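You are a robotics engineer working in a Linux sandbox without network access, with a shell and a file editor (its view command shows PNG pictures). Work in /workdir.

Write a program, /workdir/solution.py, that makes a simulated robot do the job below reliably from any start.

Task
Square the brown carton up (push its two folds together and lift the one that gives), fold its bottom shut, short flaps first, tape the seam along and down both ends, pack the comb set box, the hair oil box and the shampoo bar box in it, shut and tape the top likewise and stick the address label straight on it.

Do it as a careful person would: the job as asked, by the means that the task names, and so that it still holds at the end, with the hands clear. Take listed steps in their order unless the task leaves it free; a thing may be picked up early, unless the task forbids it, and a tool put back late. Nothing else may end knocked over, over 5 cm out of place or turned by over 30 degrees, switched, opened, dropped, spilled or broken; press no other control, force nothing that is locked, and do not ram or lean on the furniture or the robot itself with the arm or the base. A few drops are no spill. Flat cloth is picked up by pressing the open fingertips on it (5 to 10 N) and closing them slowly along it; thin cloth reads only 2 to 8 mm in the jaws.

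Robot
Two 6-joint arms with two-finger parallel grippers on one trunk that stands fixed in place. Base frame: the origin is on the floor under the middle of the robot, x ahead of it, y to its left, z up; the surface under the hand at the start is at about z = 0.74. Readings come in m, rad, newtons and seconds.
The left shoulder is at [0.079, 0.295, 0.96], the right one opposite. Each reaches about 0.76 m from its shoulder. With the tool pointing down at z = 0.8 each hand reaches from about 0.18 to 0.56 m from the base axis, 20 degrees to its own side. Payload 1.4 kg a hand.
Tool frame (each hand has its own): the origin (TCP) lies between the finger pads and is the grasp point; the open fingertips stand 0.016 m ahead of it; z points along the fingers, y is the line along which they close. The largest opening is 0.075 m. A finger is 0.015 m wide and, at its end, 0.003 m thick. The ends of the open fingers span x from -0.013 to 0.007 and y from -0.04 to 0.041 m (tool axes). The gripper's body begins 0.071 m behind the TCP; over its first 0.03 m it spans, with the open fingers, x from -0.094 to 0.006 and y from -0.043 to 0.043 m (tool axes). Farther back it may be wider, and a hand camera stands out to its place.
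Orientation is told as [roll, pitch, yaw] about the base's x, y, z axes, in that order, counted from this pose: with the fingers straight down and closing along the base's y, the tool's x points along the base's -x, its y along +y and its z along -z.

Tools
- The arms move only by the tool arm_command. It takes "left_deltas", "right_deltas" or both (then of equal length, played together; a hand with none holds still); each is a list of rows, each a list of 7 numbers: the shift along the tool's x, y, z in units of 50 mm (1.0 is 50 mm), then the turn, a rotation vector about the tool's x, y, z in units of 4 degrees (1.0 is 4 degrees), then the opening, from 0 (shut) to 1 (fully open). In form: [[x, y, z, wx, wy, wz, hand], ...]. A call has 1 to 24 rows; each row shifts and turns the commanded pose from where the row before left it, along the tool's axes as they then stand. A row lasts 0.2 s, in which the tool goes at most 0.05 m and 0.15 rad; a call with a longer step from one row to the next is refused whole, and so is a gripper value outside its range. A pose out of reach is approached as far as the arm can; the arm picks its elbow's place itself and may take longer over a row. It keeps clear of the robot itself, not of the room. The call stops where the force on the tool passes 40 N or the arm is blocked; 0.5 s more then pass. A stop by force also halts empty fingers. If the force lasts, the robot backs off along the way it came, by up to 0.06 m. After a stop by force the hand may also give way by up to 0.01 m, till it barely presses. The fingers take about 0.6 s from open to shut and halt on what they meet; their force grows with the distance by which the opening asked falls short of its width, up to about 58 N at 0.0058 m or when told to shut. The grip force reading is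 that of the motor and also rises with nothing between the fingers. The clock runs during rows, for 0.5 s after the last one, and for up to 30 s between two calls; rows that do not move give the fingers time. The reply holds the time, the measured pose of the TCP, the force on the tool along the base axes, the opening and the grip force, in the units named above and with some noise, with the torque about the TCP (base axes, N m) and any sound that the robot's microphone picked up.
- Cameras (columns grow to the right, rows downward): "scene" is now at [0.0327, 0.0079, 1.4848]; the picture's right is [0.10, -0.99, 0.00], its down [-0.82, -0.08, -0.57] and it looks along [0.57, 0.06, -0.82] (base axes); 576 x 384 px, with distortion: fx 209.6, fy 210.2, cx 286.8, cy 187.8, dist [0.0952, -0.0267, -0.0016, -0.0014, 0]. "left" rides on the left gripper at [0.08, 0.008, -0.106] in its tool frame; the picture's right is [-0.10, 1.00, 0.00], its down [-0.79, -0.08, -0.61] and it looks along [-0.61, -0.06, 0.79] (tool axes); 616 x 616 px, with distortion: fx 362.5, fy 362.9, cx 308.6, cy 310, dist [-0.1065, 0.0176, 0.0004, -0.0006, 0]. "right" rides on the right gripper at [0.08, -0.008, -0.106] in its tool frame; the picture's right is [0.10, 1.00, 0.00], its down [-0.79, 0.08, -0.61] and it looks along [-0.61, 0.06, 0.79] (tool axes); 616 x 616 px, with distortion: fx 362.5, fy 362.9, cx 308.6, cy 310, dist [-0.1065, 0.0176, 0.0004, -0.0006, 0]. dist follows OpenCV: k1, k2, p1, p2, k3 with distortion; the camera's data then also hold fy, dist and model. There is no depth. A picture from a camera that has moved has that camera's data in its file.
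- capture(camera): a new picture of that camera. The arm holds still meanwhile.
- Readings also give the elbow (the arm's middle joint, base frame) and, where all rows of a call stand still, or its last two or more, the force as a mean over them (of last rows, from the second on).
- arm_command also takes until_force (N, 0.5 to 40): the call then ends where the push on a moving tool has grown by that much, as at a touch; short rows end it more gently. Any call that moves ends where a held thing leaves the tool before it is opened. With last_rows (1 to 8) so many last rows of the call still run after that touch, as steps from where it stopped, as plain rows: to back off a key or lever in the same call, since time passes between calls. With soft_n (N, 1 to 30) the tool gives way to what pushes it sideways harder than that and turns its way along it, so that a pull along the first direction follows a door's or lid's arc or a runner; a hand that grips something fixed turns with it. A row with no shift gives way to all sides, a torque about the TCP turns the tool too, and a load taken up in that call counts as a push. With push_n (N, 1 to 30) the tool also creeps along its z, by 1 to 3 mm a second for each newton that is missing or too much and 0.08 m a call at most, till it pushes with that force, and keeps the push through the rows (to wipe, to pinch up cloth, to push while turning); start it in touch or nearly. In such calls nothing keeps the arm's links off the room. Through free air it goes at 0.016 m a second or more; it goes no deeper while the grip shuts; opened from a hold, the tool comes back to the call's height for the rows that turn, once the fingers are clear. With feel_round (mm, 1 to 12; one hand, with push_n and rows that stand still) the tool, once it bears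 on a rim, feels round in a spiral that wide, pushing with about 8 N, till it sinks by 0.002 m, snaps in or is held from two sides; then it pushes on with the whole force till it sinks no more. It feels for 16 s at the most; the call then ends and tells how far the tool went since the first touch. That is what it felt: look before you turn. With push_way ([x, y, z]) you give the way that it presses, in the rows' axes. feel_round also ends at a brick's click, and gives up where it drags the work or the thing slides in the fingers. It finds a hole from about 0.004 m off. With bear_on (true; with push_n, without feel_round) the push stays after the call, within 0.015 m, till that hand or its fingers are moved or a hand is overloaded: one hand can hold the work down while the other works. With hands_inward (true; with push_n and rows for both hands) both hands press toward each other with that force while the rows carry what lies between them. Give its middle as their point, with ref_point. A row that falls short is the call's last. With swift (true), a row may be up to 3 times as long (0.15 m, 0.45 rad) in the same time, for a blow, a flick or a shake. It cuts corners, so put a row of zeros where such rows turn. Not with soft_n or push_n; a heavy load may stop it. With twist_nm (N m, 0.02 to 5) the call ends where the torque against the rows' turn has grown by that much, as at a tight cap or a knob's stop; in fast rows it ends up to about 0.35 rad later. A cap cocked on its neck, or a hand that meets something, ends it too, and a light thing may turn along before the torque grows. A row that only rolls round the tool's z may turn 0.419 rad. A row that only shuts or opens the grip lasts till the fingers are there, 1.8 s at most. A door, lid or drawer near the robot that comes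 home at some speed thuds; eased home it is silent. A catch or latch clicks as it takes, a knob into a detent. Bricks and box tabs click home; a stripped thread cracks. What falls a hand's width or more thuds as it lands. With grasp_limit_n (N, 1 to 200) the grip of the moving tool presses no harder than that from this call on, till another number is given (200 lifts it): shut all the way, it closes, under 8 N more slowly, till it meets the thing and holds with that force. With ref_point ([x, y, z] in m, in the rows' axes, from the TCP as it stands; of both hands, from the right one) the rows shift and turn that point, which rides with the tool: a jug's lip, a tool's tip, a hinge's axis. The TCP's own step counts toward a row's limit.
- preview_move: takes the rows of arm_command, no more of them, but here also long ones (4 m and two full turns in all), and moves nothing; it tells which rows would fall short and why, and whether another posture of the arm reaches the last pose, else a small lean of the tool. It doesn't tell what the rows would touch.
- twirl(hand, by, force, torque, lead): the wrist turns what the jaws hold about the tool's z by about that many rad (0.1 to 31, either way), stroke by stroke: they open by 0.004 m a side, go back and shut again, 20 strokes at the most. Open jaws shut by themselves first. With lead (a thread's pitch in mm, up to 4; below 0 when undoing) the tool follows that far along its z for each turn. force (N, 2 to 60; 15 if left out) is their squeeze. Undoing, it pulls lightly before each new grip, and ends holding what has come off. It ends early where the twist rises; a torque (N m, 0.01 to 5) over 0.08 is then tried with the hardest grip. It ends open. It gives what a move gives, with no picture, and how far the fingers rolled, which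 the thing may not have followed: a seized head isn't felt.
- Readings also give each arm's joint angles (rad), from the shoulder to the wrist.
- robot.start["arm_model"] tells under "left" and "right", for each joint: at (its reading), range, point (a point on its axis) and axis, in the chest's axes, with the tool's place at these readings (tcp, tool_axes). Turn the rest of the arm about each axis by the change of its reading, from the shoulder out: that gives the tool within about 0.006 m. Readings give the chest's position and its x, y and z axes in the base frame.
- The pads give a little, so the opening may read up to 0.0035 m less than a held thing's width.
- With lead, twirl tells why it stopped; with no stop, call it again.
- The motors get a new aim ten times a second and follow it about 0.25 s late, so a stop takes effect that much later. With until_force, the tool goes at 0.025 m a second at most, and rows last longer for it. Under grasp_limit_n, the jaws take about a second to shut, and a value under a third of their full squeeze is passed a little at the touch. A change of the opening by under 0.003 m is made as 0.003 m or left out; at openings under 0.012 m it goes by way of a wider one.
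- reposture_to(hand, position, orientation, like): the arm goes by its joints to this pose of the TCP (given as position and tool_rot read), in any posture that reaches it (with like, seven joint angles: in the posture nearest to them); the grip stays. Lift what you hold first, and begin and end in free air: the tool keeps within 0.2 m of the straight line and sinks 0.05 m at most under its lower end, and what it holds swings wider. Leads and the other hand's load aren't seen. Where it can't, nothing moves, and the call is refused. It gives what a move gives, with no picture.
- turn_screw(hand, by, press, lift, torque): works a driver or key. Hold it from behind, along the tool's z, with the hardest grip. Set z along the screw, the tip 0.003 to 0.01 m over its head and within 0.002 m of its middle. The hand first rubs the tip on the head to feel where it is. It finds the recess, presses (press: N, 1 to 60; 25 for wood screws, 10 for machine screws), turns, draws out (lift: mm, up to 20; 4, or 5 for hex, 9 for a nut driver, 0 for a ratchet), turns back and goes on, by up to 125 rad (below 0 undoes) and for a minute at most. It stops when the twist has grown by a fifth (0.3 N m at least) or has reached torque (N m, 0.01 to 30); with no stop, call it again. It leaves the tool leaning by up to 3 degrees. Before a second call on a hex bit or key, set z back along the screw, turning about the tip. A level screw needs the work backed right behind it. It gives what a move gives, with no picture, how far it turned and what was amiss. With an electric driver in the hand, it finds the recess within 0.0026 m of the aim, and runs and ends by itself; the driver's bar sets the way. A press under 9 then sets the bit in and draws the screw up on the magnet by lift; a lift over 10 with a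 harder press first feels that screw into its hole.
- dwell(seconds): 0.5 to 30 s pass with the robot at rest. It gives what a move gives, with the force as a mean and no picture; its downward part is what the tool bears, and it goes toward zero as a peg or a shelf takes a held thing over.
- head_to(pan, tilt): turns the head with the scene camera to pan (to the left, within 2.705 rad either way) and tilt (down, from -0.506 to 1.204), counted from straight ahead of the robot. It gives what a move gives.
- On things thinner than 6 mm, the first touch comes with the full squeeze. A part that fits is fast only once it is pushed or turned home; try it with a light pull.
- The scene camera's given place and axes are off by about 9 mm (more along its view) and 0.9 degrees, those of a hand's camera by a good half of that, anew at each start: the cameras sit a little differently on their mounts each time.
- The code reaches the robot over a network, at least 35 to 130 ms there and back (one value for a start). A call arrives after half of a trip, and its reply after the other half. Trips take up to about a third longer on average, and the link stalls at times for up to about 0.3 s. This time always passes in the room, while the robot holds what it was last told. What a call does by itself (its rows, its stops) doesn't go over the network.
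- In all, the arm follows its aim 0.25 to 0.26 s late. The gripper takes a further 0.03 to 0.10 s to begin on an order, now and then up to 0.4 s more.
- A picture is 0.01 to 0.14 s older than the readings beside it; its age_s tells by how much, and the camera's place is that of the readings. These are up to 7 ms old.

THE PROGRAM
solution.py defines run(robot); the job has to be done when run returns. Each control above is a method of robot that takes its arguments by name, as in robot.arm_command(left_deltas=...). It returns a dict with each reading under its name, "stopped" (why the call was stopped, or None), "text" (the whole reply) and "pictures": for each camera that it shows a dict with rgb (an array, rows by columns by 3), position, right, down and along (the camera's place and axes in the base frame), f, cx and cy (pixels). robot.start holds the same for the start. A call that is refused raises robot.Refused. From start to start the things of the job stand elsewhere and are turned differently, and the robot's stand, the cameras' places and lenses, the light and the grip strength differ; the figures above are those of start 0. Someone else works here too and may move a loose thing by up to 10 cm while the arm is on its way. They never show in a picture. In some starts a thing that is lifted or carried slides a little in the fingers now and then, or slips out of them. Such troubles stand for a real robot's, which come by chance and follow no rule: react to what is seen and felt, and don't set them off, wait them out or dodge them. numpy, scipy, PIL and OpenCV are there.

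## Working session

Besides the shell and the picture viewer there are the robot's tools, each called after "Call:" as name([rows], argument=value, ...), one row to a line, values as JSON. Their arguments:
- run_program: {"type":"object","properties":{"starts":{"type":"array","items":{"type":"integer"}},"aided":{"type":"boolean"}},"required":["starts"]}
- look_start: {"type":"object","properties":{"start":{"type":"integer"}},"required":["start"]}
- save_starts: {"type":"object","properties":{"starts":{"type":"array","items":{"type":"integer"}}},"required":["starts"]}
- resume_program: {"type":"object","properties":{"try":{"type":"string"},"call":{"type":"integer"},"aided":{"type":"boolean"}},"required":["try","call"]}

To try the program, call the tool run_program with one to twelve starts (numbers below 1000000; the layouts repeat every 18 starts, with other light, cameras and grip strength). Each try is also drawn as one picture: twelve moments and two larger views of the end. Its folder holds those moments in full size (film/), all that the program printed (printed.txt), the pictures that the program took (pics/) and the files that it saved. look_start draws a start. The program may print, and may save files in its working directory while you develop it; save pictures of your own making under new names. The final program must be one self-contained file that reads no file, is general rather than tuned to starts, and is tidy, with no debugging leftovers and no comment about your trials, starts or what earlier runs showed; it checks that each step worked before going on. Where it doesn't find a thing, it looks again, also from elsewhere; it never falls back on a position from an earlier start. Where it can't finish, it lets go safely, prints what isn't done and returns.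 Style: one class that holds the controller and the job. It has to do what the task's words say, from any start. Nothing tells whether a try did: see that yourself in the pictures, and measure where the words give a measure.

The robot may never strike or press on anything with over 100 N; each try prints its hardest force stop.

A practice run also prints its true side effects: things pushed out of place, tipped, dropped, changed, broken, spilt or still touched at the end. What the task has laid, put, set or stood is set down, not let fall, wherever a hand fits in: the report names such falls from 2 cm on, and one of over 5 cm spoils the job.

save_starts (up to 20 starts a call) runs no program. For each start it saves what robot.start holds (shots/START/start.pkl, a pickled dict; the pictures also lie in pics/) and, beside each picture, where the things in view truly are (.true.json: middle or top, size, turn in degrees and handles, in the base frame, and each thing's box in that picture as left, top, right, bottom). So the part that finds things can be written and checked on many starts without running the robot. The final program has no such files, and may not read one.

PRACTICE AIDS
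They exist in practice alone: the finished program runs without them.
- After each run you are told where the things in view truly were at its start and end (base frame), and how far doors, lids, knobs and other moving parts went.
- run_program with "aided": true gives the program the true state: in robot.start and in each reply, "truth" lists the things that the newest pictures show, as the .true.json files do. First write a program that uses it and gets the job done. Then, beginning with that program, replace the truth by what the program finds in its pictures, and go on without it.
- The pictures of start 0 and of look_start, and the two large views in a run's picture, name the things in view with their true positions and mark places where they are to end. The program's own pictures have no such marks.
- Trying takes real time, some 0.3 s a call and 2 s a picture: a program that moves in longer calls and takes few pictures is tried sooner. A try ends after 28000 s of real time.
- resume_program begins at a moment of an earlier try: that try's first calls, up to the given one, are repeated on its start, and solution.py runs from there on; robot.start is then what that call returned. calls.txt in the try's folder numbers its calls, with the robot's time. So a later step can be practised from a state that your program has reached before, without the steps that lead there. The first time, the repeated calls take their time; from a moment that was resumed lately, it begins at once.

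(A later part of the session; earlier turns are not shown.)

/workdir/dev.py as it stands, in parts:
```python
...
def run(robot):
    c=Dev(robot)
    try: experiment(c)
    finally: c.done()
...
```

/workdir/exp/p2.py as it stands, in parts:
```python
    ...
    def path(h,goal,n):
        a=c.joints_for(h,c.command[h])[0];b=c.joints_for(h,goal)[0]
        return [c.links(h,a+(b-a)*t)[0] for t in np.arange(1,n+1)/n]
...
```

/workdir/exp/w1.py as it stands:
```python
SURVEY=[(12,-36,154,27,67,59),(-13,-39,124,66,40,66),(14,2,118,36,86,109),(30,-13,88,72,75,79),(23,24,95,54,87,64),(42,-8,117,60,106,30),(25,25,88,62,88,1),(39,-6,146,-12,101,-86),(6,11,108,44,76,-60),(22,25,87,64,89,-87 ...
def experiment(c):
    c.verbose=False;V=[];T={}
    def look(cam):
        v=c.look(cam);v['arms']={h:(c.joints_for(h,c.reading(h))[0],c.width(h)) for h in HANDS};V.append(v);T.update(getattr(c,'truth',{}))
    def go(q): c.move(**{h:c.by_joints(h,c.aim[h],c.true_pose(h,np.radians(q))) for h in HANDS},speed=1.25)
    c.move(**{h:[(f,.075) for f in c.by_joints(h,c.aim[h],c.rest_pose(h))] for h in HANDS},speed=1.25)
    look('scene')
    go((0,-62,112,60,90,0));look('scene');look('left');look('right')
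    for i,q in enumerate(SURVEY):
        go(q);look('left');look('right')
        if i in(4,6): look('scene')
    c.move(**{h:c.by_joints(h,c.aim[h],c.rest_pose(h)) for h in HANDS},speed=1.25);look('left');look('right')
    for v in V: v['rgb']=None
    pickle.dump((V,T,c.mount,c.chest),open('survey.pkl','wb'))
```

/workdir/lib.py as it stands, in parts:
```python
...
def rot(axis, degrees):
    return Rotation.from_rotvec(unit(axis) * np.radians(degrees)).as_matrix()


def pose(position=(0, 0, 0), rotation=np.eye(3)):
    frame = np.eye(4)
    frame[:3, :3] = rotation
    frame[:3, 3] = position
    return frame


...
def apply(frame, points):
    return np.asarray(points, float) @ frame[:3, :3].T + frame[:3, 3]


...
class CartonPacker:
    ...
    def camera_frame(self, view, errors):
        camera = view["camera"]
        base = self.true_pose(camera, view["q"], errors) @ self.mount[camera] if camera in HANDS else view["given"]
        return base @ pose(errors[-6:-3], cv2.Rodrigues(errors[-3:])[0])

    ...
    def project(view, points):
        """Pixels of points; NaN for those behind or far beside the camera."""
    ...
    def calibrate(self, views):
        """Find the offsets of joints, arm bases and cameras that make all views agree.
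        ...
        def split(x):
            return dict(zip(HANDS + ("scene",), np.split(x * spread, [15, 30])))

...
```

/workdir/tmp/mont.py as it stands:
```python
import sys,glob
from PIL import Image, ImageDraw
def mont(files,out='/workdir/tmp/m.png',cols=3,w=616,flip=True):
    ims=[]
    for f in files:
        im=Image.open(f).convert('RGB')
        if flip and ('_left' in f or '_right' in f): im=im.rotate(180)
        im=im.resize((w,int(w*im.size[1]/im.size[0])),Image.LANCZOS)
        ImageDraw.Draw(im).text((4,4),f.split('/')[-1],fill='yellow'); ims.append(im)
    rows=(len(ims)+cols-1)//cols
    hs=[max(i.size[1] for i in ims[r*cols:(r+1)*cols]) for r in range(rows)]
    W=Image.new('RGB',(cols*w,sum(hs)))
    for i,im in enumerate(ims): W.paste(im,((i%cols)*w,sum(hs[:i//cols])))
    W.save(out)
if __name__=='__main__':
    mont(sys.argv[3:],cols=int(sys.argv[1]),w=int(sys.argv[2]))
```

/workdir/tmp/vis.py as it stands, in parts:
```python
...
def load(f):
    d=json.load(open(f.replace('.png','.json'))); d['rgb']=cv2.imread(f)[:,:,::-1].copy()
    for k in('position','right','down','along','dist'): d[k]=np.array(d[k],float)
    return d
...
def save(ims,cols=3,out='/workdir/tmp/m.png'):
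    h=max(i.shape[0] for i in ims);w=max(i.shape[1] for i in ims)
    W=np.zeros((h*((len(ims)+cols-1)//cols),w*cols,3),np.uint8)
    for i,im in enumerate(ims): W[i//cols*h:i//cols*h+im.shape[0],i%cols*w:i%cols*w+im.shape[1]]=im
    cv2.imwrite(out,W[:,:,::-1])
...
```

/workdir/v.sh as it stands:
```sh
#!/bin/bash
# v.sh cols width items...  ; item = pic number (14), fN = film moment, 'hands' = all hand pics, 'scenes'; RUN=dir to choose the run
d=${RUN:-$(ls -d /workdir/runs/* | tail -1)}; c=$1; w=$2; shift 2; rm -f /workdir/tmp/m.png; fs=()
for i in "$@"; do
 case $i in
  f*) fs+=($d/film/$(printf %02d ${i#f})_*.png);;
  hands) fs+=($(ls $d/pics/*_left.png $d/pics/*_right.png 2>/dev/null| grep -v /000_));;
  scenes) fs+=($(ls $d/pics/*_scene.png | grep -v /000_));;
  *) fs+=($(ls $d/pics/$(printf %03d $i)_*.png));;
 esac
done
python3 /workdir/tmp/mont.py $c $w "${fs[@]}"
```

Call:
run_program(starts=[4,13,16,17], aided=true)

```text
start 4: the program ran to its end; ended at 40 s after 47 calls; force stops 0; side effects: none; picture: runs/068_start4/film.png
truly, at the start (base frame, m): brown carton middle [0.445, 0.288, 0.742], turned -33.0 degrees; comb set box middle [0.221, 0.336, 0.753], turned -45.0 degrees; brown carton inside top [0.42, 0.251, 0.828], turned -33.0 degrees; hair oil box middle [0.226, 0.445, 0.76], turned -45.0 degrees; shampoo bar box middle [0.302, 0.491, 0.756], turned 114.0 degrees; address label middle [0.364, 0.571, 0.815], turned -32.0 degrees; brown carton left bottom flap middle [0.366, 0.232, 0.749], turned to 0.0 degrees (shut 90.0, open 0.0); brown carton front bottom flap middle [0.393, 0.21, 0.742], turned to 0.0 degrees (shut 90.0, open 0.0); brown carton left wall middle [0.415, 0.307, 0.749], turned to 2.0 degrees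 (shut 90.0, open 0.0); brown carton left top flap middle [0.465, 0.382, 0.749], turned to 0.0 degrees (shut 90.0, open 0.0); brown carton front top flap middle [0.497, 0.366, 0.742], turned to 0.0 degrees (shut 90.0, open 0.0); brown carton back bottom flap middle [0.535, 0.116, 0.752], turned to 0.0 degrees (shut 90.0, open 0.0); label feeder middle [0.378, 0.593, 0.777], turned -32.0 degrees; brown carton right bottom flap middle [0.566, 0.1, 0.745], turned to -0.0 degrees (shut 90.0, open 0.0); brown carton back wall middle [0.586, 0.194, 0.752], turned to 178.0 degrees (shut 90.0, open 0.0); brown carton back top flap middle [0.638, 0.272, 0.752], turned to 0.0 degrees (shut 90.0, open 0.0)
truly, at the end (base frame, m): brown carton middle [0.445, 0.288, 0.742], turned -33.0 degrees; comb set box middle [0.221, 0.336, 0.753], turned -45.0 degrees; brown carton inside top [0.42, 0.251, 0.828], turned -33.0 degrees; hair oil box middle [0.226, 0.445, 0.76], turned -45.0 degrees; shampoo bar box middle [0.302, 0.491, 0.756], turned 114.0 degrees; address label middle [0.364, 0.571, 0.815], turned -32.0 degrees; brown carton left bottom flap middle [0.366, 0.232, 0.749], turned to 0.0 degrees (shut 90.0, open 0.0); brown carton left wall middle [0.415, 0.307, 0.749], turned to 2.0 degrees (shut 90.0, open 0.0); brown carton front bottom flap middle [0.393, 0.21, 0.742], turned to 0.0 degrees (shut 90.0, open 0.0); brown carton left top flap middle [0.465, 0.382, 0.749], turned to 0.0 degrees (shut 90.0, open 0.0); brown carton front top flap middle [0.497, 0.366, 0.742], turned to 0.0 degrees (shut 90.0, open 0.0); label feeder middle [0.378, 0.593, 0.777], turned -32.0 degrees; brown carton back bottom flap middle [0.535, 0.116, 0.752], turned to 0.0 degrees (shut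 90.0, open 0.0)
truly, parts that move: brown carton left bottom flap turns from 90 (shut) to 0 (open) degrees: 0 at the start, 0 to 0 on the way, 0 at the end; brown carton front bottom flap turns from 90 (shut) to 0 (open) degrees: 0 at the start, 0 to 0 on the way, 0 at the end; brown carton left wall turns from 90 (shut) to 0 (open) degrees: 2 at the start, 2 to 2 on the way, 2 at the end; brown carton left top flap turns from 90 (shut) to 0 (open) degrees: 0 at the start, 0 to 0 on the way, 0 at the end; brown carton front top flap turns from 90 (shut) to 0 (open) degrees: 0 at the start, 0 to 0 on the way, 0 at the end; brown carton back bottom flap turns from 90 (shut) to 0 (open) degrees: 0 at the start, 0 to 0 on the way, 0 at the end; brown carton right bottom flap turns from 90 (shut) to 0 (open) degrees: -0 at the start, -0 to -0 on the way, -0 at the end; brown carton back wall turns from 90 (shut) to 0 (open) degrees: 178 at the start, 178 to 178 on the way, 178 at the end

start 13: the program ran to its end; ended at 40 s after 47 calls; force stops 0; side effects: none; picture: runs/068_start13/film.png
truly, at the start (base frame, m): brown carton middle [0.305, -0.059, 0.742], turned -91.0 degrees; comb set box middle [0.201, 0.193, 0.753], turned -96.0 degrees; brown carton inside top [0.26, -0.058, 0.828], turned -91.0 degrees; hair oil box middle [0.281, 0.167, 0.76], turned -84.0 degrees; shampoo bar box middle [0.355, 0.201, 0.756], turned -85.0 degrees; address label middle [0.46, 0.175, 0.815], turned -67.0 degrees; brown carton left wall middle [0.306, -0.024, 0.749], turned to 2.0 degrees (shut 90.0, open 0.0); brown carton left bottom flap middle [0.216, -0.022, 0.749], turned to 0.0 degrees (shut 90.0, open 0.0); brown carton front bottom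 flap middle [0.211, -0.057, 0.742], turned to 0.0 degrees (shut 90.0, open 0.0); brown carton left top flap middle [0.395, -0.026, 0.749], turned to 0.0 degrees (shut 90.0, open 0.0); brown carton front top flap middle [0.399, -0.061, 0.742], turned to 0.0 degrees (shut 90.0, open 0.0); brown carton back wall middle [0.301, -0.229, 0.752], turned to 178.0 degrees (shut 90.0, open 0.0); brown carton back bottom flap middle [0.207, -0.227, 0.752], turned to 0.0 degrees (shut 90.0, open 0.0); brown carton back top flap middle [0.395, -0.231, 0.752], turned to 0.0 degrees (shut 90.0, open 0.0); label feeder middle [0.484, 0.185, 0.777], turned -67.0 degrees; red tape gun middle [0.331, -0.431, 0.769], turned -1.0 degrees
truly, at the end (base frame, m): brown carton middle [0.305, -0.059, 0.742], turned -91.0 degrees; comb set box middle [0.201, 0.193, 0.753], turned -96.0 degrees; brown carton inside top [0.26, -0.058, 0.828], turned -91.0 degrees; hair oil box middle [0.281, 0.167, 0.76], turned -84.0 degrees; shampoo bar box middle [0.355, 0.201, 0.756], turned -85.0 degrees; address label middle [0.46, 0.175, 0.815], turned -67.0 degrees; brown carton back wall middle [0.301, -0.229, 0.752], turned to 178.0 degrees (shut 90.0, open 0.0); brown carton back bottom flap middle [0.207, -0.227, 0.752], turned to 0.0 degrees (shut 90.0, open 0.0); red tape gun middle [0.331, -0.431, 0.769], turned -1.0 degrees; brown carton back top flap middle [0.395, -0.231, 0.752], turned to 0.0 degrees (shut 90.0, open 0.0); label feeder middle [0.484, 0.185, 0.777], turned -67.0 degrees; brown carton front bottom flap middle [0.211, -0.057, 0.742], turned to 0.0 degrees (shut 90.0, open 0.0); brown carton left wall middle [0.306, -0.024, 0.749], turned to 2.0 degrees (shut 90.0, open 0.0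); brown carton front top flap middle [0.399, -0.061, 0.742], turned to 0.0 degrees (shut 90.0, open 0.0); brown carton left bottom flap middle [0.216, -0.022, 0.749], turned to 0.0 degrees (shut 90.0, open 0.0); brown carton left top flap middle [0.395, -0.026, 0.749], turned to 0.0 degrees (shut 90.0, open 0.0)
truly, parts that move: brown carton left wall turns from 90 (shut) to 0 (open) degrees: 2 at the start, 2 to 2 on the way, 2 at the end; brown carton left bottom flap turns from 90 (shut) to 0 (open) degrees: 0 at the start, 0 to 0 on the way, 0 at the end; brown carton front bottom flap turns from 90 (shut) to 0 (open) degrees: 0 at the start, 0 to 0 on the way, 0 at the end; brown carton left top flap turns from 90 (shut) to 0 (open) degrees: 0 at the start, 0 to 0 on the way, 0 at the end; brown carton front top flap turns from 90 (shut) to 0 (open) degrees: 0 at the start, 0 to 0 on the way, 0 at the end; brown carton back wall turns from 90 (shut) to 0 (open) degrees: 178 at the start, 178 to 178 on the way, 178 at the end; brown carton back bottom flap turns from 90 (shut) to 0 (open) degrees: 0 at the start, 0 to 0 on the way, 0 at the end; brown carton back top flap turns from 90 (shut) to 0 (open) degrees: 0 at the start, 0 to 0 on the way, 0 at the end

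start 16: the program ran to its end; ended at 38 s after 47 calls; force stops 0; side effects: none; picture: runs/068_start16/film.png
truly, at the start (base frame, m): brown carton middle [0.432, -0.041, 0.742], turned -82.0 degrees; comb set box middle [0.303, 0.173, 0.753], turned -93.0 degrees; brown carton inside top [0.388, -0.047, 0.828], turned -82.0 degrees; hair oil box middle [0.414, 0.127, 0.76], turned -5.0 degrees; shampoo bar box middle [0.444, 0.215, 0.756], turned 123.0 degrees; address label middle [0.563, 0.178, 0.815], turned -93.0 degrees; brown carton front bottom flap middle [0.339, -0.054, 0.742], turned to 0.0 degrees (shut 90.0, open 0.0); brown carton left bottom flap middle [0.339, -0.018, 0.749], turned to 0.0 degrees (shut 90.0, open 0.0); brown carton back bottom flap middle [0.362, -0.222, 0.752], turned to 0.0 degrees (shut 90.0, open 0.0); brown carton left wall middle [0.428, -0.006, 0.749], turned to 2.0 degrees (shut 90.0, open 0.0); brown carton back wall middle [0.455, -0.21, 0.752], turned to 178.0 degrees (shut 90.0, open 0.0); brown carton left top flap middle [0.517, 0.005, 0.749], turned to 0.0 degrees (shut 90.0, open 0.0); brown carton front top flap middle [0.525, -0.029, 0.742], turned to 0.0 degrees (shut 90.0, open 0.0); brown carton back top flap middle [0.548, -0.197, 0.752], turned to 0.0 degrees (shut 90.0, open 0.0); label feeder middle [0.589, 0.177, 0.777], turned -93.0 degrees; red tape gun middle [0.447, -0.447, 0.769], turned -11.0 degrees
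truly, at the end (base frame, m): brown carton middle [0.432, -0.041, 0.742], turned -82.0 degrees; comb set box middle [0.303, 0.173, 0.753], turned -93.0 degrees; brown carton inside top [0.388, -0.047, 0.828], turned -82.0 degrees; hair oil box middle [0.414, 0.127, 0.76], turned -5.0 degrees; shampoo bar box middle [0.444, 0.215, 0.756], turned 123.0 degrees; address label middle [0.563, 0.178, 0.815], turned -93.0 degrees; brown carton back bottom flap middle [0.362, -0.222, 0.752], turned to 0.0 degrees (shut 90.0, open 0.0); brown carton back wall middle [0.455, -0.21, 0.752], turned to 178.0 degrees (shut 90.0, open 0.0); red tape gun middle [0.447, -0.447, 0.769], turned -11.0 degrees; brown carton front bottom flap middle [0.339, -0.054, 0.742], turned to 0.0 degrees (shut 90.0, open 0.0); brown carton back top flap middle [0.548, -0.197, 0.752], turned to 0.0 degrees (shut 90.0, open 0.0); brown carton left bottom flap middle [0.339, -0.018, 0.749], turned to 0.0 degrees (shut 90.0, open 0.0); label feeder middle [0.589, 0.177, 0.777], turned -93.0 degrees
truly, parts that move: brown carton front bottom flap turns from 90 (shut) to 0 (open) degrees: 0 at the start, 0 to 0 on the way, 0 at the end; brown carton left bottom flap turns from 90 (shut) to 0 (open) degrees: 0 at the start, 0 to 0 on the way, 0 at the end; brown carton back bottom flap turns from 90 (shut) to 0 (open) degrees: 0 at the start, 0 to 0 on the way, 0 at the end; brown carton left wall turns from 90 (shut) to 0 (open) degrees: 2 at the start, 2 to 2 on the way, 2 at the end; brown carton back wall turns from 90 (shut) to 0 (open) degrees: 178 at the start, 178 to 178 on the way, 178 at the end; brown carton left top flap turns from 90 (shut) to 0 (open) degrees: 0 at the start, 0 to 0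 on the way, 0 at the end; brown carton front top flap turns from 90 (shut) to 0 (open) degrees: 0 at the start, 0 to 0 on the way, 0 at the end; brown carton back top flap turns from 90 (shut) to 0 (open) degrees: 0 at the start, 0 to 0 on the way, 0 at the end

start 17: the program ran to its end; ended at 40 s after 47 calls; force stops 0; side effects: none; picture: runs/068_start17/film.png
truly, at the start (base frame, m): brown carton middle [0.388, -0.263, 0.742], turned -122.0 degrees; comb set box middle [0.536, 0.074, 0.753], turned -146.0 degrees; brown carton inside top [0.351, -0.239, 0.828], turned -122.0 degrees; hair oil box middle [0.519, -0.074, 0.76], turned -131.0 degrees; shampoo bar box middle [0.552, -0.155, 0.756], turned -151.0 degrees; address label middle [0.675, -0.161, 0.815], turned -138.0 degrees; brown carton back wall middle [0.297, -0.407, 0.752], turned to 178.0 degrees (shut 90.0, open 0.0); brown carton back bottom flap middle [0.218, -0.356, 0.752], turned to 0.0 degrees (shut 90.0, open 0.0); brown carton front bottom flap middle [0.309, -0.213, 0.742], turned to 0.0 degrees (shut 90.0, open 0.0); brown carton left wall middle [0.407, -0.233, 0.749], turned to 2.0 degrees (shut 90.0, open 0.0); brown carton left bottom flap middle [0.331, -0.185, 0.749], turned to 0.0 degrees (shut 90.0, open 0.0); brown carton back top flap middle [0.377, -0.457, 0.752], turned to 0.0 degrees (shut 90.0, open 0.0); brown carton front top flap middle [0.468, -0.313, 0.742], turned to 0.0 degrees (shut 90.0, open 0.0); brown carton left top flap middle [0.483, -0.282, 0.749], turned to 0.0 degrees (shut 90.0, open 0.0); red tape gun middle [0.113, -0.566, 0.769], turned -34.0 degrees; carton leaflet middle [0.585, -0.616, 0.873], turned -152.0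 degrees
truly, at the end (base frame, m): brown carton middle [0.388, -0.263, 0.742], turned -122.0 degrees; comb set box middle [0.536, 0.074, 0.753], turned -146.0 degrees; brown carton inside top [0.351, -0.239, 0.828], turned -122.0 degrees; hair oil box middle [0.519, -0.074, 0.76], turned -131.0 degrees; shampoo bar box middle [0.552, -0.155, 0.756], turned -151.0 degrees; address label middle [0.675, -0.161, 0.815], turned -138.0 degrees; brown carton back bottom flap middle [0.218, -0.356, 0.752], turned to 0.0 degrees (shut 90.0, open 0.0); brown carton back wall middle [0.297, -0.407, 0.752], turned to 178.0 degrees (shut 90.0, open 0.0); brown carton front bottom flap middle [0.309, -0.213, 0.742], turned to 0.0 degrees (shut 90.0, open 0.0); brown carton left bottom flap middle [0.331, -0.185, 0.749], turned to 0.0 degrees (shut 90.0, open 0.0); brown carton left wall middle [0.407, -0.233, 0.749], turned to 2.0 degrees (shut 90.0, open 0.0); brown carton back top flap middle [0.377, -0.457, 0.752], turned to 0.0 degrees (shut 90.0, open 0.0); brown carton front top flap middle [0.468, -0.313, 0.742], turned to 0.0 degrees (shut 90.0, open 0.0); brown carton left top flap middle [0.483, -0.282, 0.749], turned to 0.0 degrees (shut 90.0, open 0.0); red tape gun middle [0.113, -0.566, 0.769], turned -34.0 degrees
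truly, parts that move: brown carton back wall turns from 90 (shut) to 0 (open) degrees: 178 at the start, 178 to 178 on the way, 178 at the end; brown carton back bottom flap turns from 90 (shut) to 0 (open) degrees: 0 at the start, 0 to 0 on the way, 0 at the end; brown carton front bottom flap turns from 90 (shut) to 0 (open) degrees: 0 at the start, 0 to 0 on the way, 0 at the end; brown carton left wall turns from 90 (shut) to 0 (open) degrees: 2 at the start, 2 to 2 on the way, 2 at the end; brown carton left bottom flap turns from 90 (shut) to 0 (open) degrees: 0 at the start, 0 to 0 on the way, 0 at the end; brown carton back top flap turns from 90 (shut) to 0 (open) degrees: 0 at the start, 0 to 0 on the way, 0 at the end; brown carton front top flap turns from 90 (shut) to 0 (open) degrees: 0 at the start, 0 to 0 on the way, 0 at the end; brown carton left top flap turns from 90 (shut) to 0 (open) degrees: 0 at the start, 0 to 0 on the way, 0 at the end
```

```bash
cd /workdir; ls -la --time-style=full-iso runs/068_start*/film.png; ls runs/068_start4/pics | grep png | tr '\n' ' '; python3 tmp/mont.py 2 760 runs/068_start4/pics/002_scene.png runs/068_start13/pics/002_scene.png runs/068_start16/pics/002_scene.png runs/068_start17/pics/002_scene.png
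```

```text
-rw-r--r-- 1 agent agent 1145456 1970-01-01 00:00:00.000000000 +0000 runs/068_start13/film.png
-rw-r--r-- 1 agent agent 1112344 1970-01-01 00:00:00.000000000 +0000 runs/068_start16/film.png
-rw-r--r-- 1 agent agent 1191464 1970-01-01 00:00:00.000000000 +0000 runs/068_start17/film.png
-rw-r--r-- 1 agent agent 1105364 1970-01-01 00:00:00.000000000 +0000 runs/068_start4/film.png
000_left.png 000_right.png 000_scene.png 002_scene.png 004_scene.png 005_left.png 006_right.png 008_left.png 009_right.png 012_left.png 013_right.png 015_left.png 016_right.png 018_left.png 019_right.png 022_left.png 023_right.png 024_scene.png 026_left.png 027_right.png 029_left.png 030_right.png 031_scene.png 033_left.png 034_right.png 037_left.png 038_right.png 040_left.png 041_right.png 043_left.png 044_right.png 047_left.png 048_right.png 050_left.png 051_right.png 
```

View /workdir/tmp/m.png

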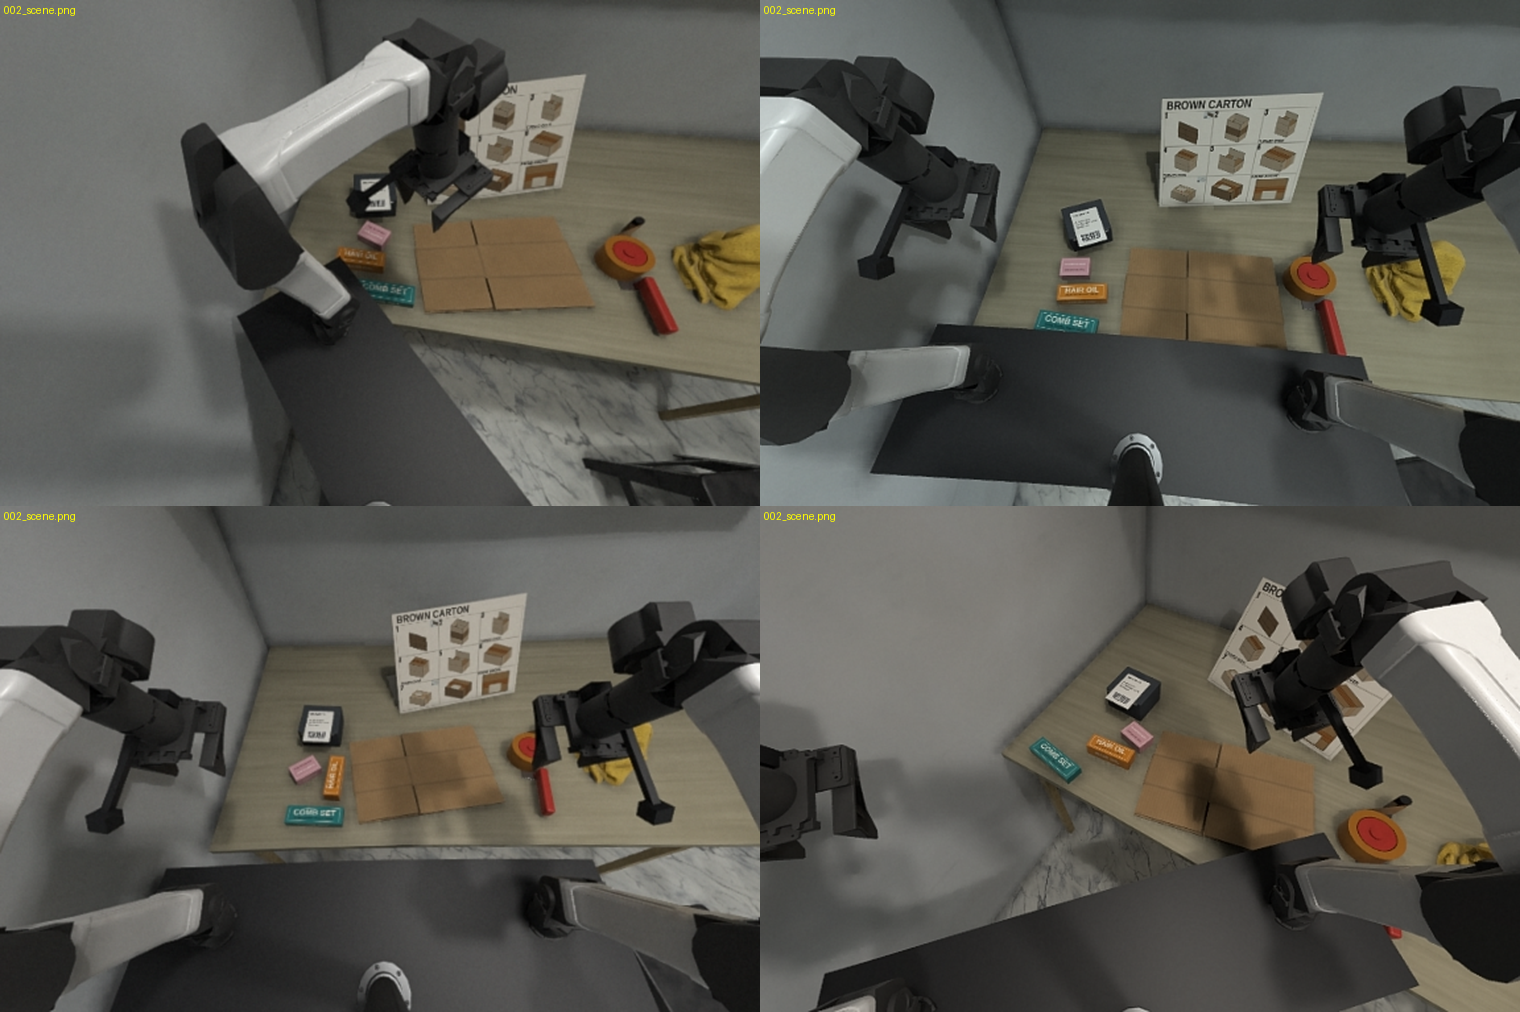

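```bash
cd /workdir
cat > tmp/sv.py <<'E'
import sys;sys.path.insert(0,'/workdir/tmp')
from vis import *
import glob,time,os
def survey(run,cal=True):
    d=f'/workdir/runs/{run}';V,T,mount,chest=pickle.load(open(d+'/survey.pkl','rb'));n=int(run.split('start')[1])
    class R_: start=pickle.load(open(f'/workdir/shots/{n%18}/start.pkl','rb'))
    c=CartonPacker(R_);c.mount=mount;c.chest=chest
    fs=[f for f in sorted(glob.glob(d+'/pics/*.png')) if '/000_' not in f]
    for v,f in zip(V,fs): v['rgb']=cv2.imread(f)[:,:,::-1].copy();assert v['camera'] in f
    if cal:
        f=d+'/err.pkl'
        if not os.path.exists(f) or cal==2: print(c.calibrate(V));pickle.dump(c.errors,open(f,'wb'))
        c.errors=pickle.load(open(f,'rb'))
        for v in V: v['frame']=c.camera_frame(v,c.errors[v['camera']])
    return c,V,T
if __name__=='__main__':
    for r in sys.argv[1:]:
        t=time.time();c,V,T=survey(r,2);print(r,time.time()-t)
        for h in c.errors: print('    ',(c.errors[h]*1e3).round(1))
E
OMP_NUM_THREADS=1 python3 tmp/sv.py 068_start13 068_start16 & OMP_NUM_THREADS=1 python3 tmp/sv.py 068_start4 068_start17; wait; RUN=runs/068_start16 ./v.sh 7 220 hands
```

```text
{'left': 4012, 'right': 5708, 'scene': 1019}
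068_start4 39.62252187728882
     [  2.9  12.8  -0.7 -10.9  -0.9  -4.2  -4.1  -0.8   4.6  -0.2  -0.7   5.2   2.1   1.    0.8]
     [  1.8  12.3   3.8 -33.4  30.1   9.7  -4.8   0.9   6.4  -3.5   0.9   4.1   5.9  -2.4  -0.5]
     [ 1.8 -9.   6.  -4.3 -6.2  0.6]
{'left': 3990, 'right': 1612, 'scene': 836}
068_start17 48.789944887161255
     [  7.7   9.   -1.2 -27.8  38.1  57.2  -6.6   0.4   3.2  -5.3  -5.3   1.3  -7.2  -6.1  -4.6]
     [  2.9   9.8   7.9 -43.7   7.5 -25.4  -8.1   2.1   7.2  -4.8   4.4  -7.   -1.8   9.5   8.5]
     [  3.1  -9.6   6.5 -23.3   3.4  -5.3]
{'left': 2021, 'right': 1036, 'scene': 694}
068_start13 63.334946393966675
     [ -8.   14.6   6.6  51.9 -21.   -4.2  13.7   0.8   3.    5.7   3.2   1.2   0.6  14.3   9.7]
     [ -4.4   8.2   6.7  27.8 -14.2   3.7   6.8  -3.1   3.7  -2.4  -1.4  14.7 -13.7  -7.1  -5. ]
     [  0.5  -7.1   4.4 -15.5   4.7  -5.4]
{'left': 1716, 'right': 1350, 'scene': 547}
068_start16 57.80211591720581
     [-14.   15.7   1.1 -22.5  -7.6 -39.4  -3.4  -4.2   6.7  -5.2  -3.5   7.9  -7.4  -1.6   1.7]
     [ -3.7   1.8  12.8 -54.7 -51.4 -34.4  -3.1  -7.4   6.3   2.4 -10.6   0.5   5.2   4.2   1.5]
     [ -1.3   4.5  -2.3 -10.3   2.6  12.8]
```

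View /workdir/tmp/m.png

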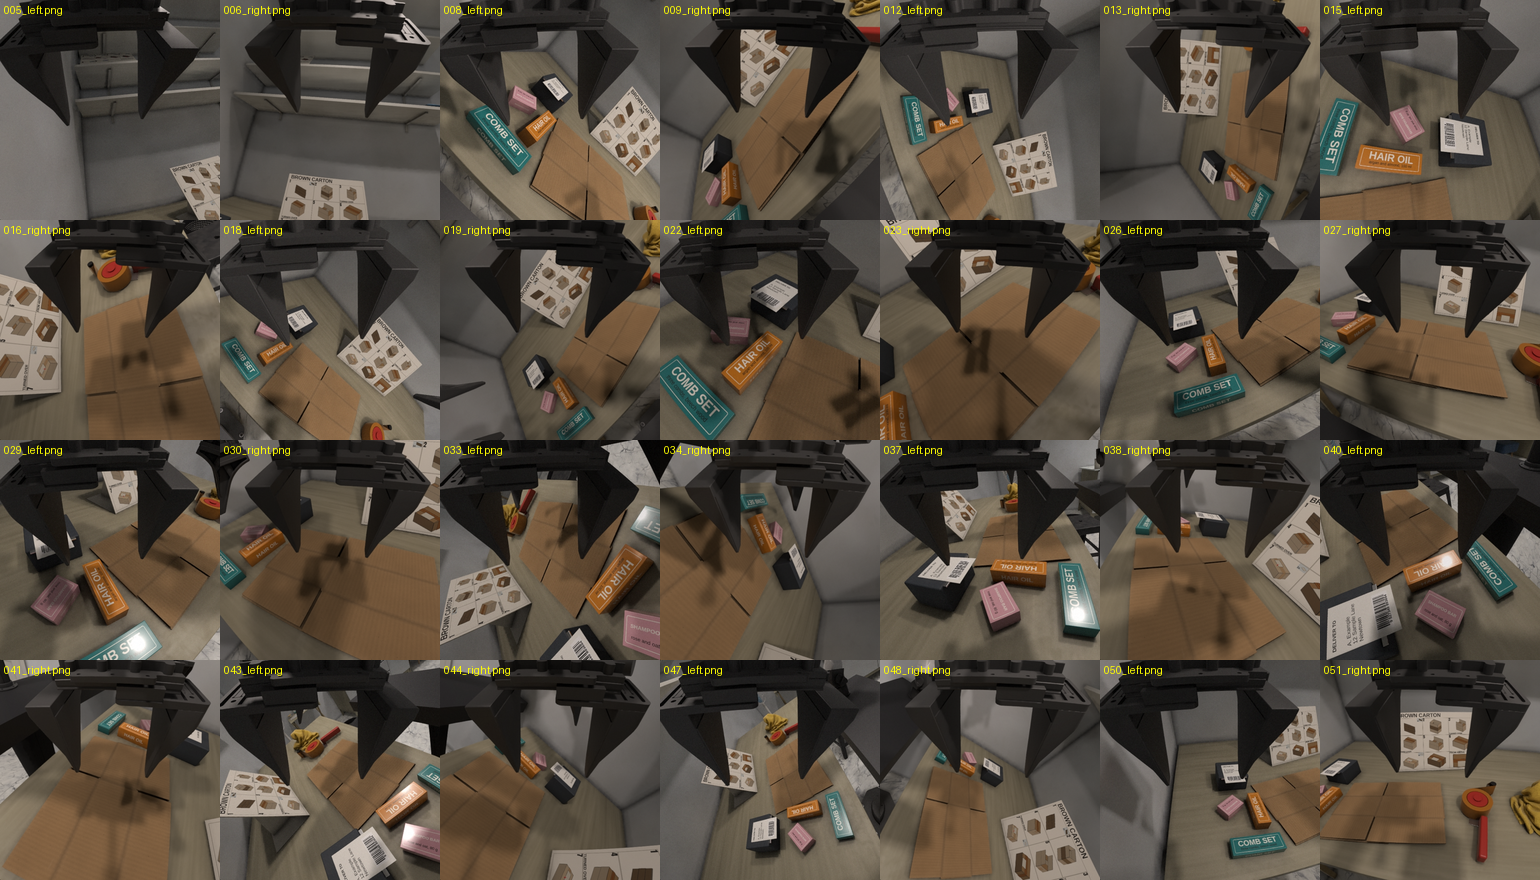

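```bash
cd /workdir && cat > tmp/c1.py <<'E'
from sv import *
def chroma(rgb):
    l=np.log(cv2.GaussianBlur(rgb.astype(np.float32),(0,0),1.)+4);return np.dstack([l[...,0]-l[...,1],l[...,2]-l[...,1],l[...,1]])
ims=[]
for r in('068_start4','068_start13','068_start16','068_start17'):
    c,V,T=survey(r)
    for cam in('scene','left','right'):
        C=np.vstack([chroma(v['rgb']).reshape(-1,3) for v in V if v['camera']==cam])
        C=C[C[:,2]>np.log(45)]
        H=np.histogram2d(C[:,1],C[:,0],(200,240),((-1.6,.4),(-1.,1.4)))[0]
        im=cv2.applyColorMap(np.clip(np.log1p(H/len(C)*3e5)*28,0,255).astype(np.uint8),cv2.COLORMAP_INFERNO)[::-1,:,::-1].copy()
        im=cv2.resize(im,None,fx=1.6,fy=1.6)
        for a in(-.5,0,.5,1): cv2.line(im,(int((a+1)*160),0),(int((a+1)*160),320),(90,90,90))
        for a in(-1,-.5,0): cv2.line(im,(0,int((.4-a)*160)),(400,int((.4-a)*160)),(90,90,90))
        ims.append(im)
save([ims[i*3+j] for j in range(3) for i in range(4)],4)
E
cd tmp; OMP_NUM_THREADS=1 python3 c1.py
```

```text
(no output)
```

View /workdir/tmp/m.png

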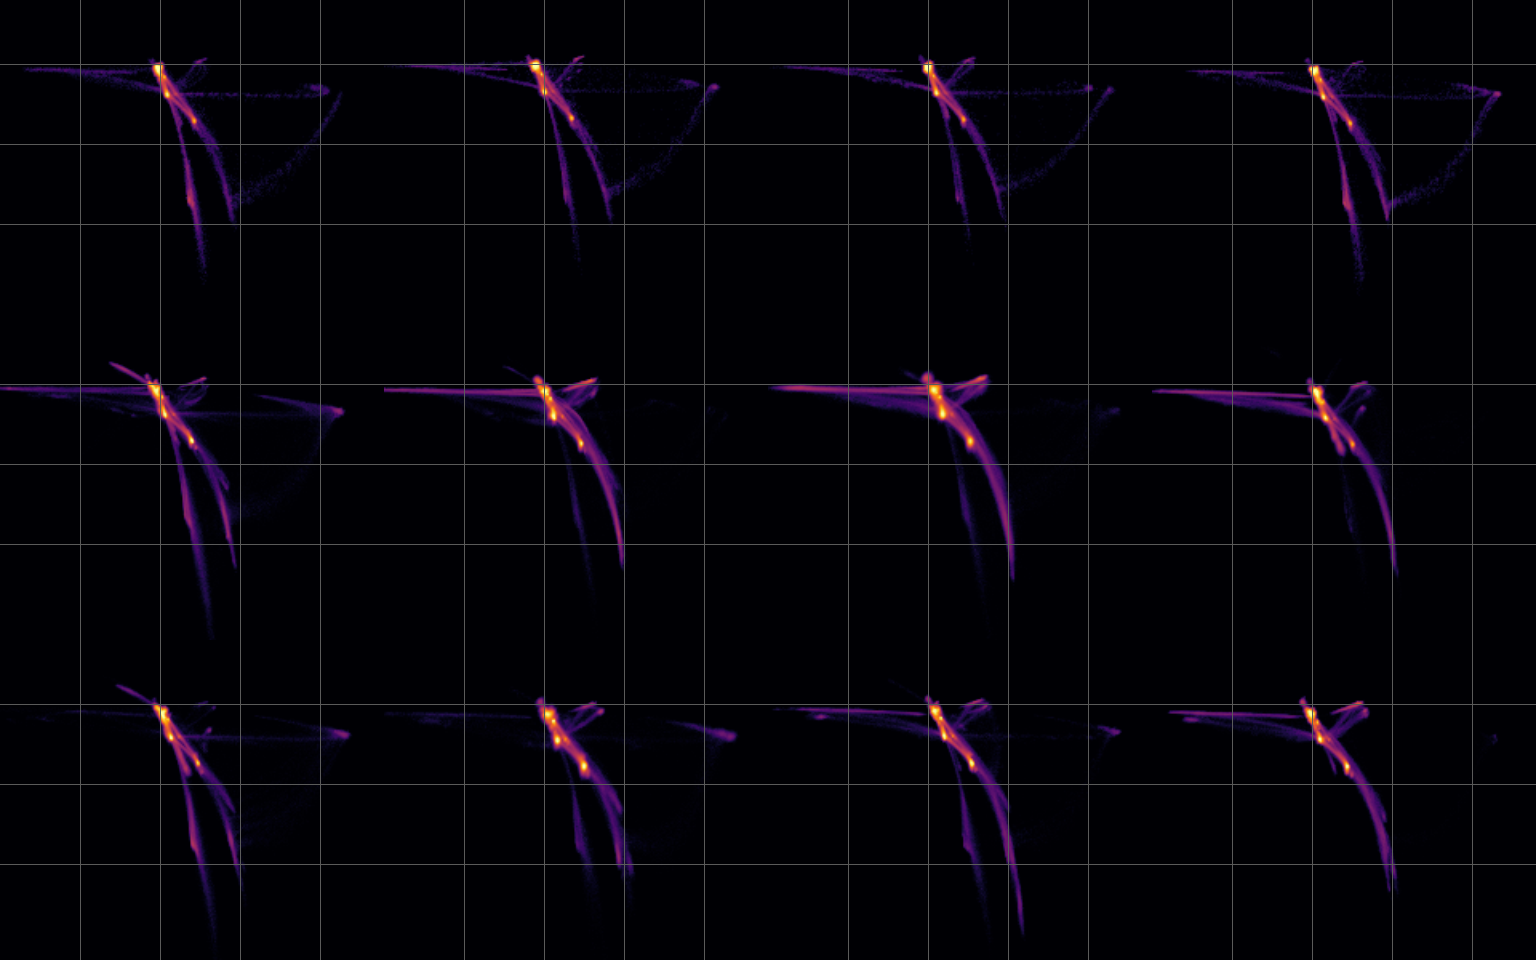

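```bash
cd /workdir && mkdir -p old && cp -r src steps.py dev.py lib.py old/ && cat > tmp/c2.py <<'E'
from sv import *
def chroma(rgb):
    l=np.log(cv2.GaussianBlur(rgb.astype(np.float32),(0,0),.7)+4);return np.dstack([l[...,0]-l[...,1],l[...,2]-l[...,1],l[...,1]])
for r in('068_start4','068_start13','068_start16','068_start17'):
    c,V,T=survey(r);print(r,[ (k,T[k]['size']) for k in T if 'carton ' not in k or 'leaf' in k] if r[-1]=='7' else '')
    for cam in('scene','left','right'):
        W=[v for v in V if v['camera']==cam];out=[]
        for k,off in(('brown carton',(-.1,0,0)),('brown carton',(.05,.19,0)),('comb set box',(0,0,.013)),('hair oil box',(0,0,.02)),('shampoo bar box',(0,0,.016)),('address label',(0,0,0))):
            t=T[k];g=np.stack(np.meshgrid(*[np.linspace(-1,1,9)*s*.4 for s in((.06,.04) if k=='brown carton' else t['size'][:2])],[0]),-1).reshape(-1,3)+off
            P=apply(pose(t['centre'],rot(Z,t['yaw'])),g);L=[]
            for v in W:
                u=c.project(v,P);ok=np.isfinite(u).all(1)&(u>0).all(1)&(u<np.array(v['rgb'].shape[1::-1])-1).all(1);u=u[ok].round().astype(int)
                C=chroma(v['rgb'])[u[:,1],u[:,0]];L.append(C[C[:,2]>np.log(50)])
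            L=np.vstack(L);out.append(np.median(L,0).round(2))
        print(cam[:2],*out)
E
cd tmp; OMP_NUM_THREADS=1 python3 c2.py; cd ..; python3 - <<'E'
import cv2,numpy as np
a=cv2.imread('/workdir/runs/068_start16/pics/051_right.png')[::-1,::-1][300:616,380:616]
b=cv2.imread('/workdir/runs/068_start16/pics/016_right.png')[::-1,::-1][60:376,200:436]
import glob
f=sorted(glob.glob('/workdir/runs/067_start0/pics/*_left.png'))[-1]
c=cv2.resize(cv2.imread(f)[::-1,::-1],(632,632))
cv2.imwrite('/workdir/tmp/m.png',np.hstack([cv2.resize(np.hstack([a,b]),None,fx=2,fy=2,interpolation=cv2.INTER_CUBIC),c]))
E
```

```text
068_start4 
sc [ 0.21 -0.35  4.45] [ 0.05 -0.19  4.62] [-0.38 -0.04  4.61] [ 0.24 -0.35  4.57] [0.23 0.01 4.71] [ 0.01 -0.04  4.98]
le [ 0.2  -0.35  4.63] [ 0.04 -0.2   4.76] [-0.49 -0.03  4.57] [ 0.35 -0.63  4.57] [0.25 0.03 4.88] [-0.01 -0.04  4.89]
ri [ 0.23 -0.36  4.64] [ 0.07 -0.21  4.62] [-0.35 -0.06  4.51] [ 0.03 -0.06  4.2 ] [ 0.25 -0.    4.71] [ 0.03 -0.06  5.02]
068_start13 
sc [ 0.17 -0.33  4.63] [ 0.01 -0.18  4.58] [-0.49 -0.02  4.67] [ 0.32 -0.62  4.75] [0.21 0.03 4.88] [-0.03 -0.03  5.12]
le [ 0.23 -0.37  4.55] [ 0.07 -0.21  4.68] [-0.37 -0.05  4.71] [ 0.37 -0.57  4.73] [0.26 0.01 4.79] [ 0.02 -0.06  5.12]
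ri [ 0.25 -0.38  4.64] [ 0.09 -0.23  4.68] [-0.51 -0.07  4.59] [ 0.39 -0.55  4.77] [ 0.26 -0.01  4.86] [ 0.04 -0.08  5.19]
068_start16 
sc [ 0.22 -0.34  4.46] [ 0.06 -0.19  4.71] [-0.49 -0.03  4.66] [ 0.36 -0.58  4.7 ] [0.24 0.02 4.74] [ 0.01 -0.04  5.18]
le [ 0.27 -0.36  4.41] [ 0.1  -0.2   4.69] [-0.54 -0.03  4.66] [ 0.42 -0.63  4.69] [0.3  0.02 4.8 ] [ 0.05 -0.05  5.16]
ri [ 0.28 -0.37  4.35] [ 0.11 -0.21  4.6 ] [-0.44 -0.04  4.55] [ 0.41 -0.55  4.6 ] [0.29 0.01 4.69] [ 0.06 -0.06  5.05]
068_start17 [('brown carton', [0.24, 0.101, 0.004]), ('comb set box', [0.15, 0.048, 0.026]), ('hair oil box', [0.125, 0.042, 0.04]), ('shampoo bar box', [0.078, 0.054, 0.032]), ('address label', [0.076, 0.114, 0.0]), ('red tape gun', [0.307, 0.125, 0.058]), ('label feeder', [0.12, 0.118, 0.075]), ('carton leaflet', [0.42, 0.193, 0.265])]
sc [ 0.24 -0.37  4.53] [ 0.07 -0.21  4.71] [-0.4  -0.05  4.62] [ 0.32 -0.51  4.62] [0.26 0.   4.86] [ 0.03 -0.06  5.08]
le [ 0.25 -0.38  4.41] [ 0.09 -0.22  4.7 ] [-0.38 -0.06  4.65] [ 0.37 -0.5   4.64] [ 0.27 -0.01  4.74] [ 0.05 -0.07  5.09]
ri [ 0.22 -0.39  4.31] [ 0.06 -0.23  4.65] [-0.47 -0.07  4.56] [ 0.35 -0.6   4.57] [ 0.27 -0.    4.66] [ 0.01 -0.08  5.02]
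```

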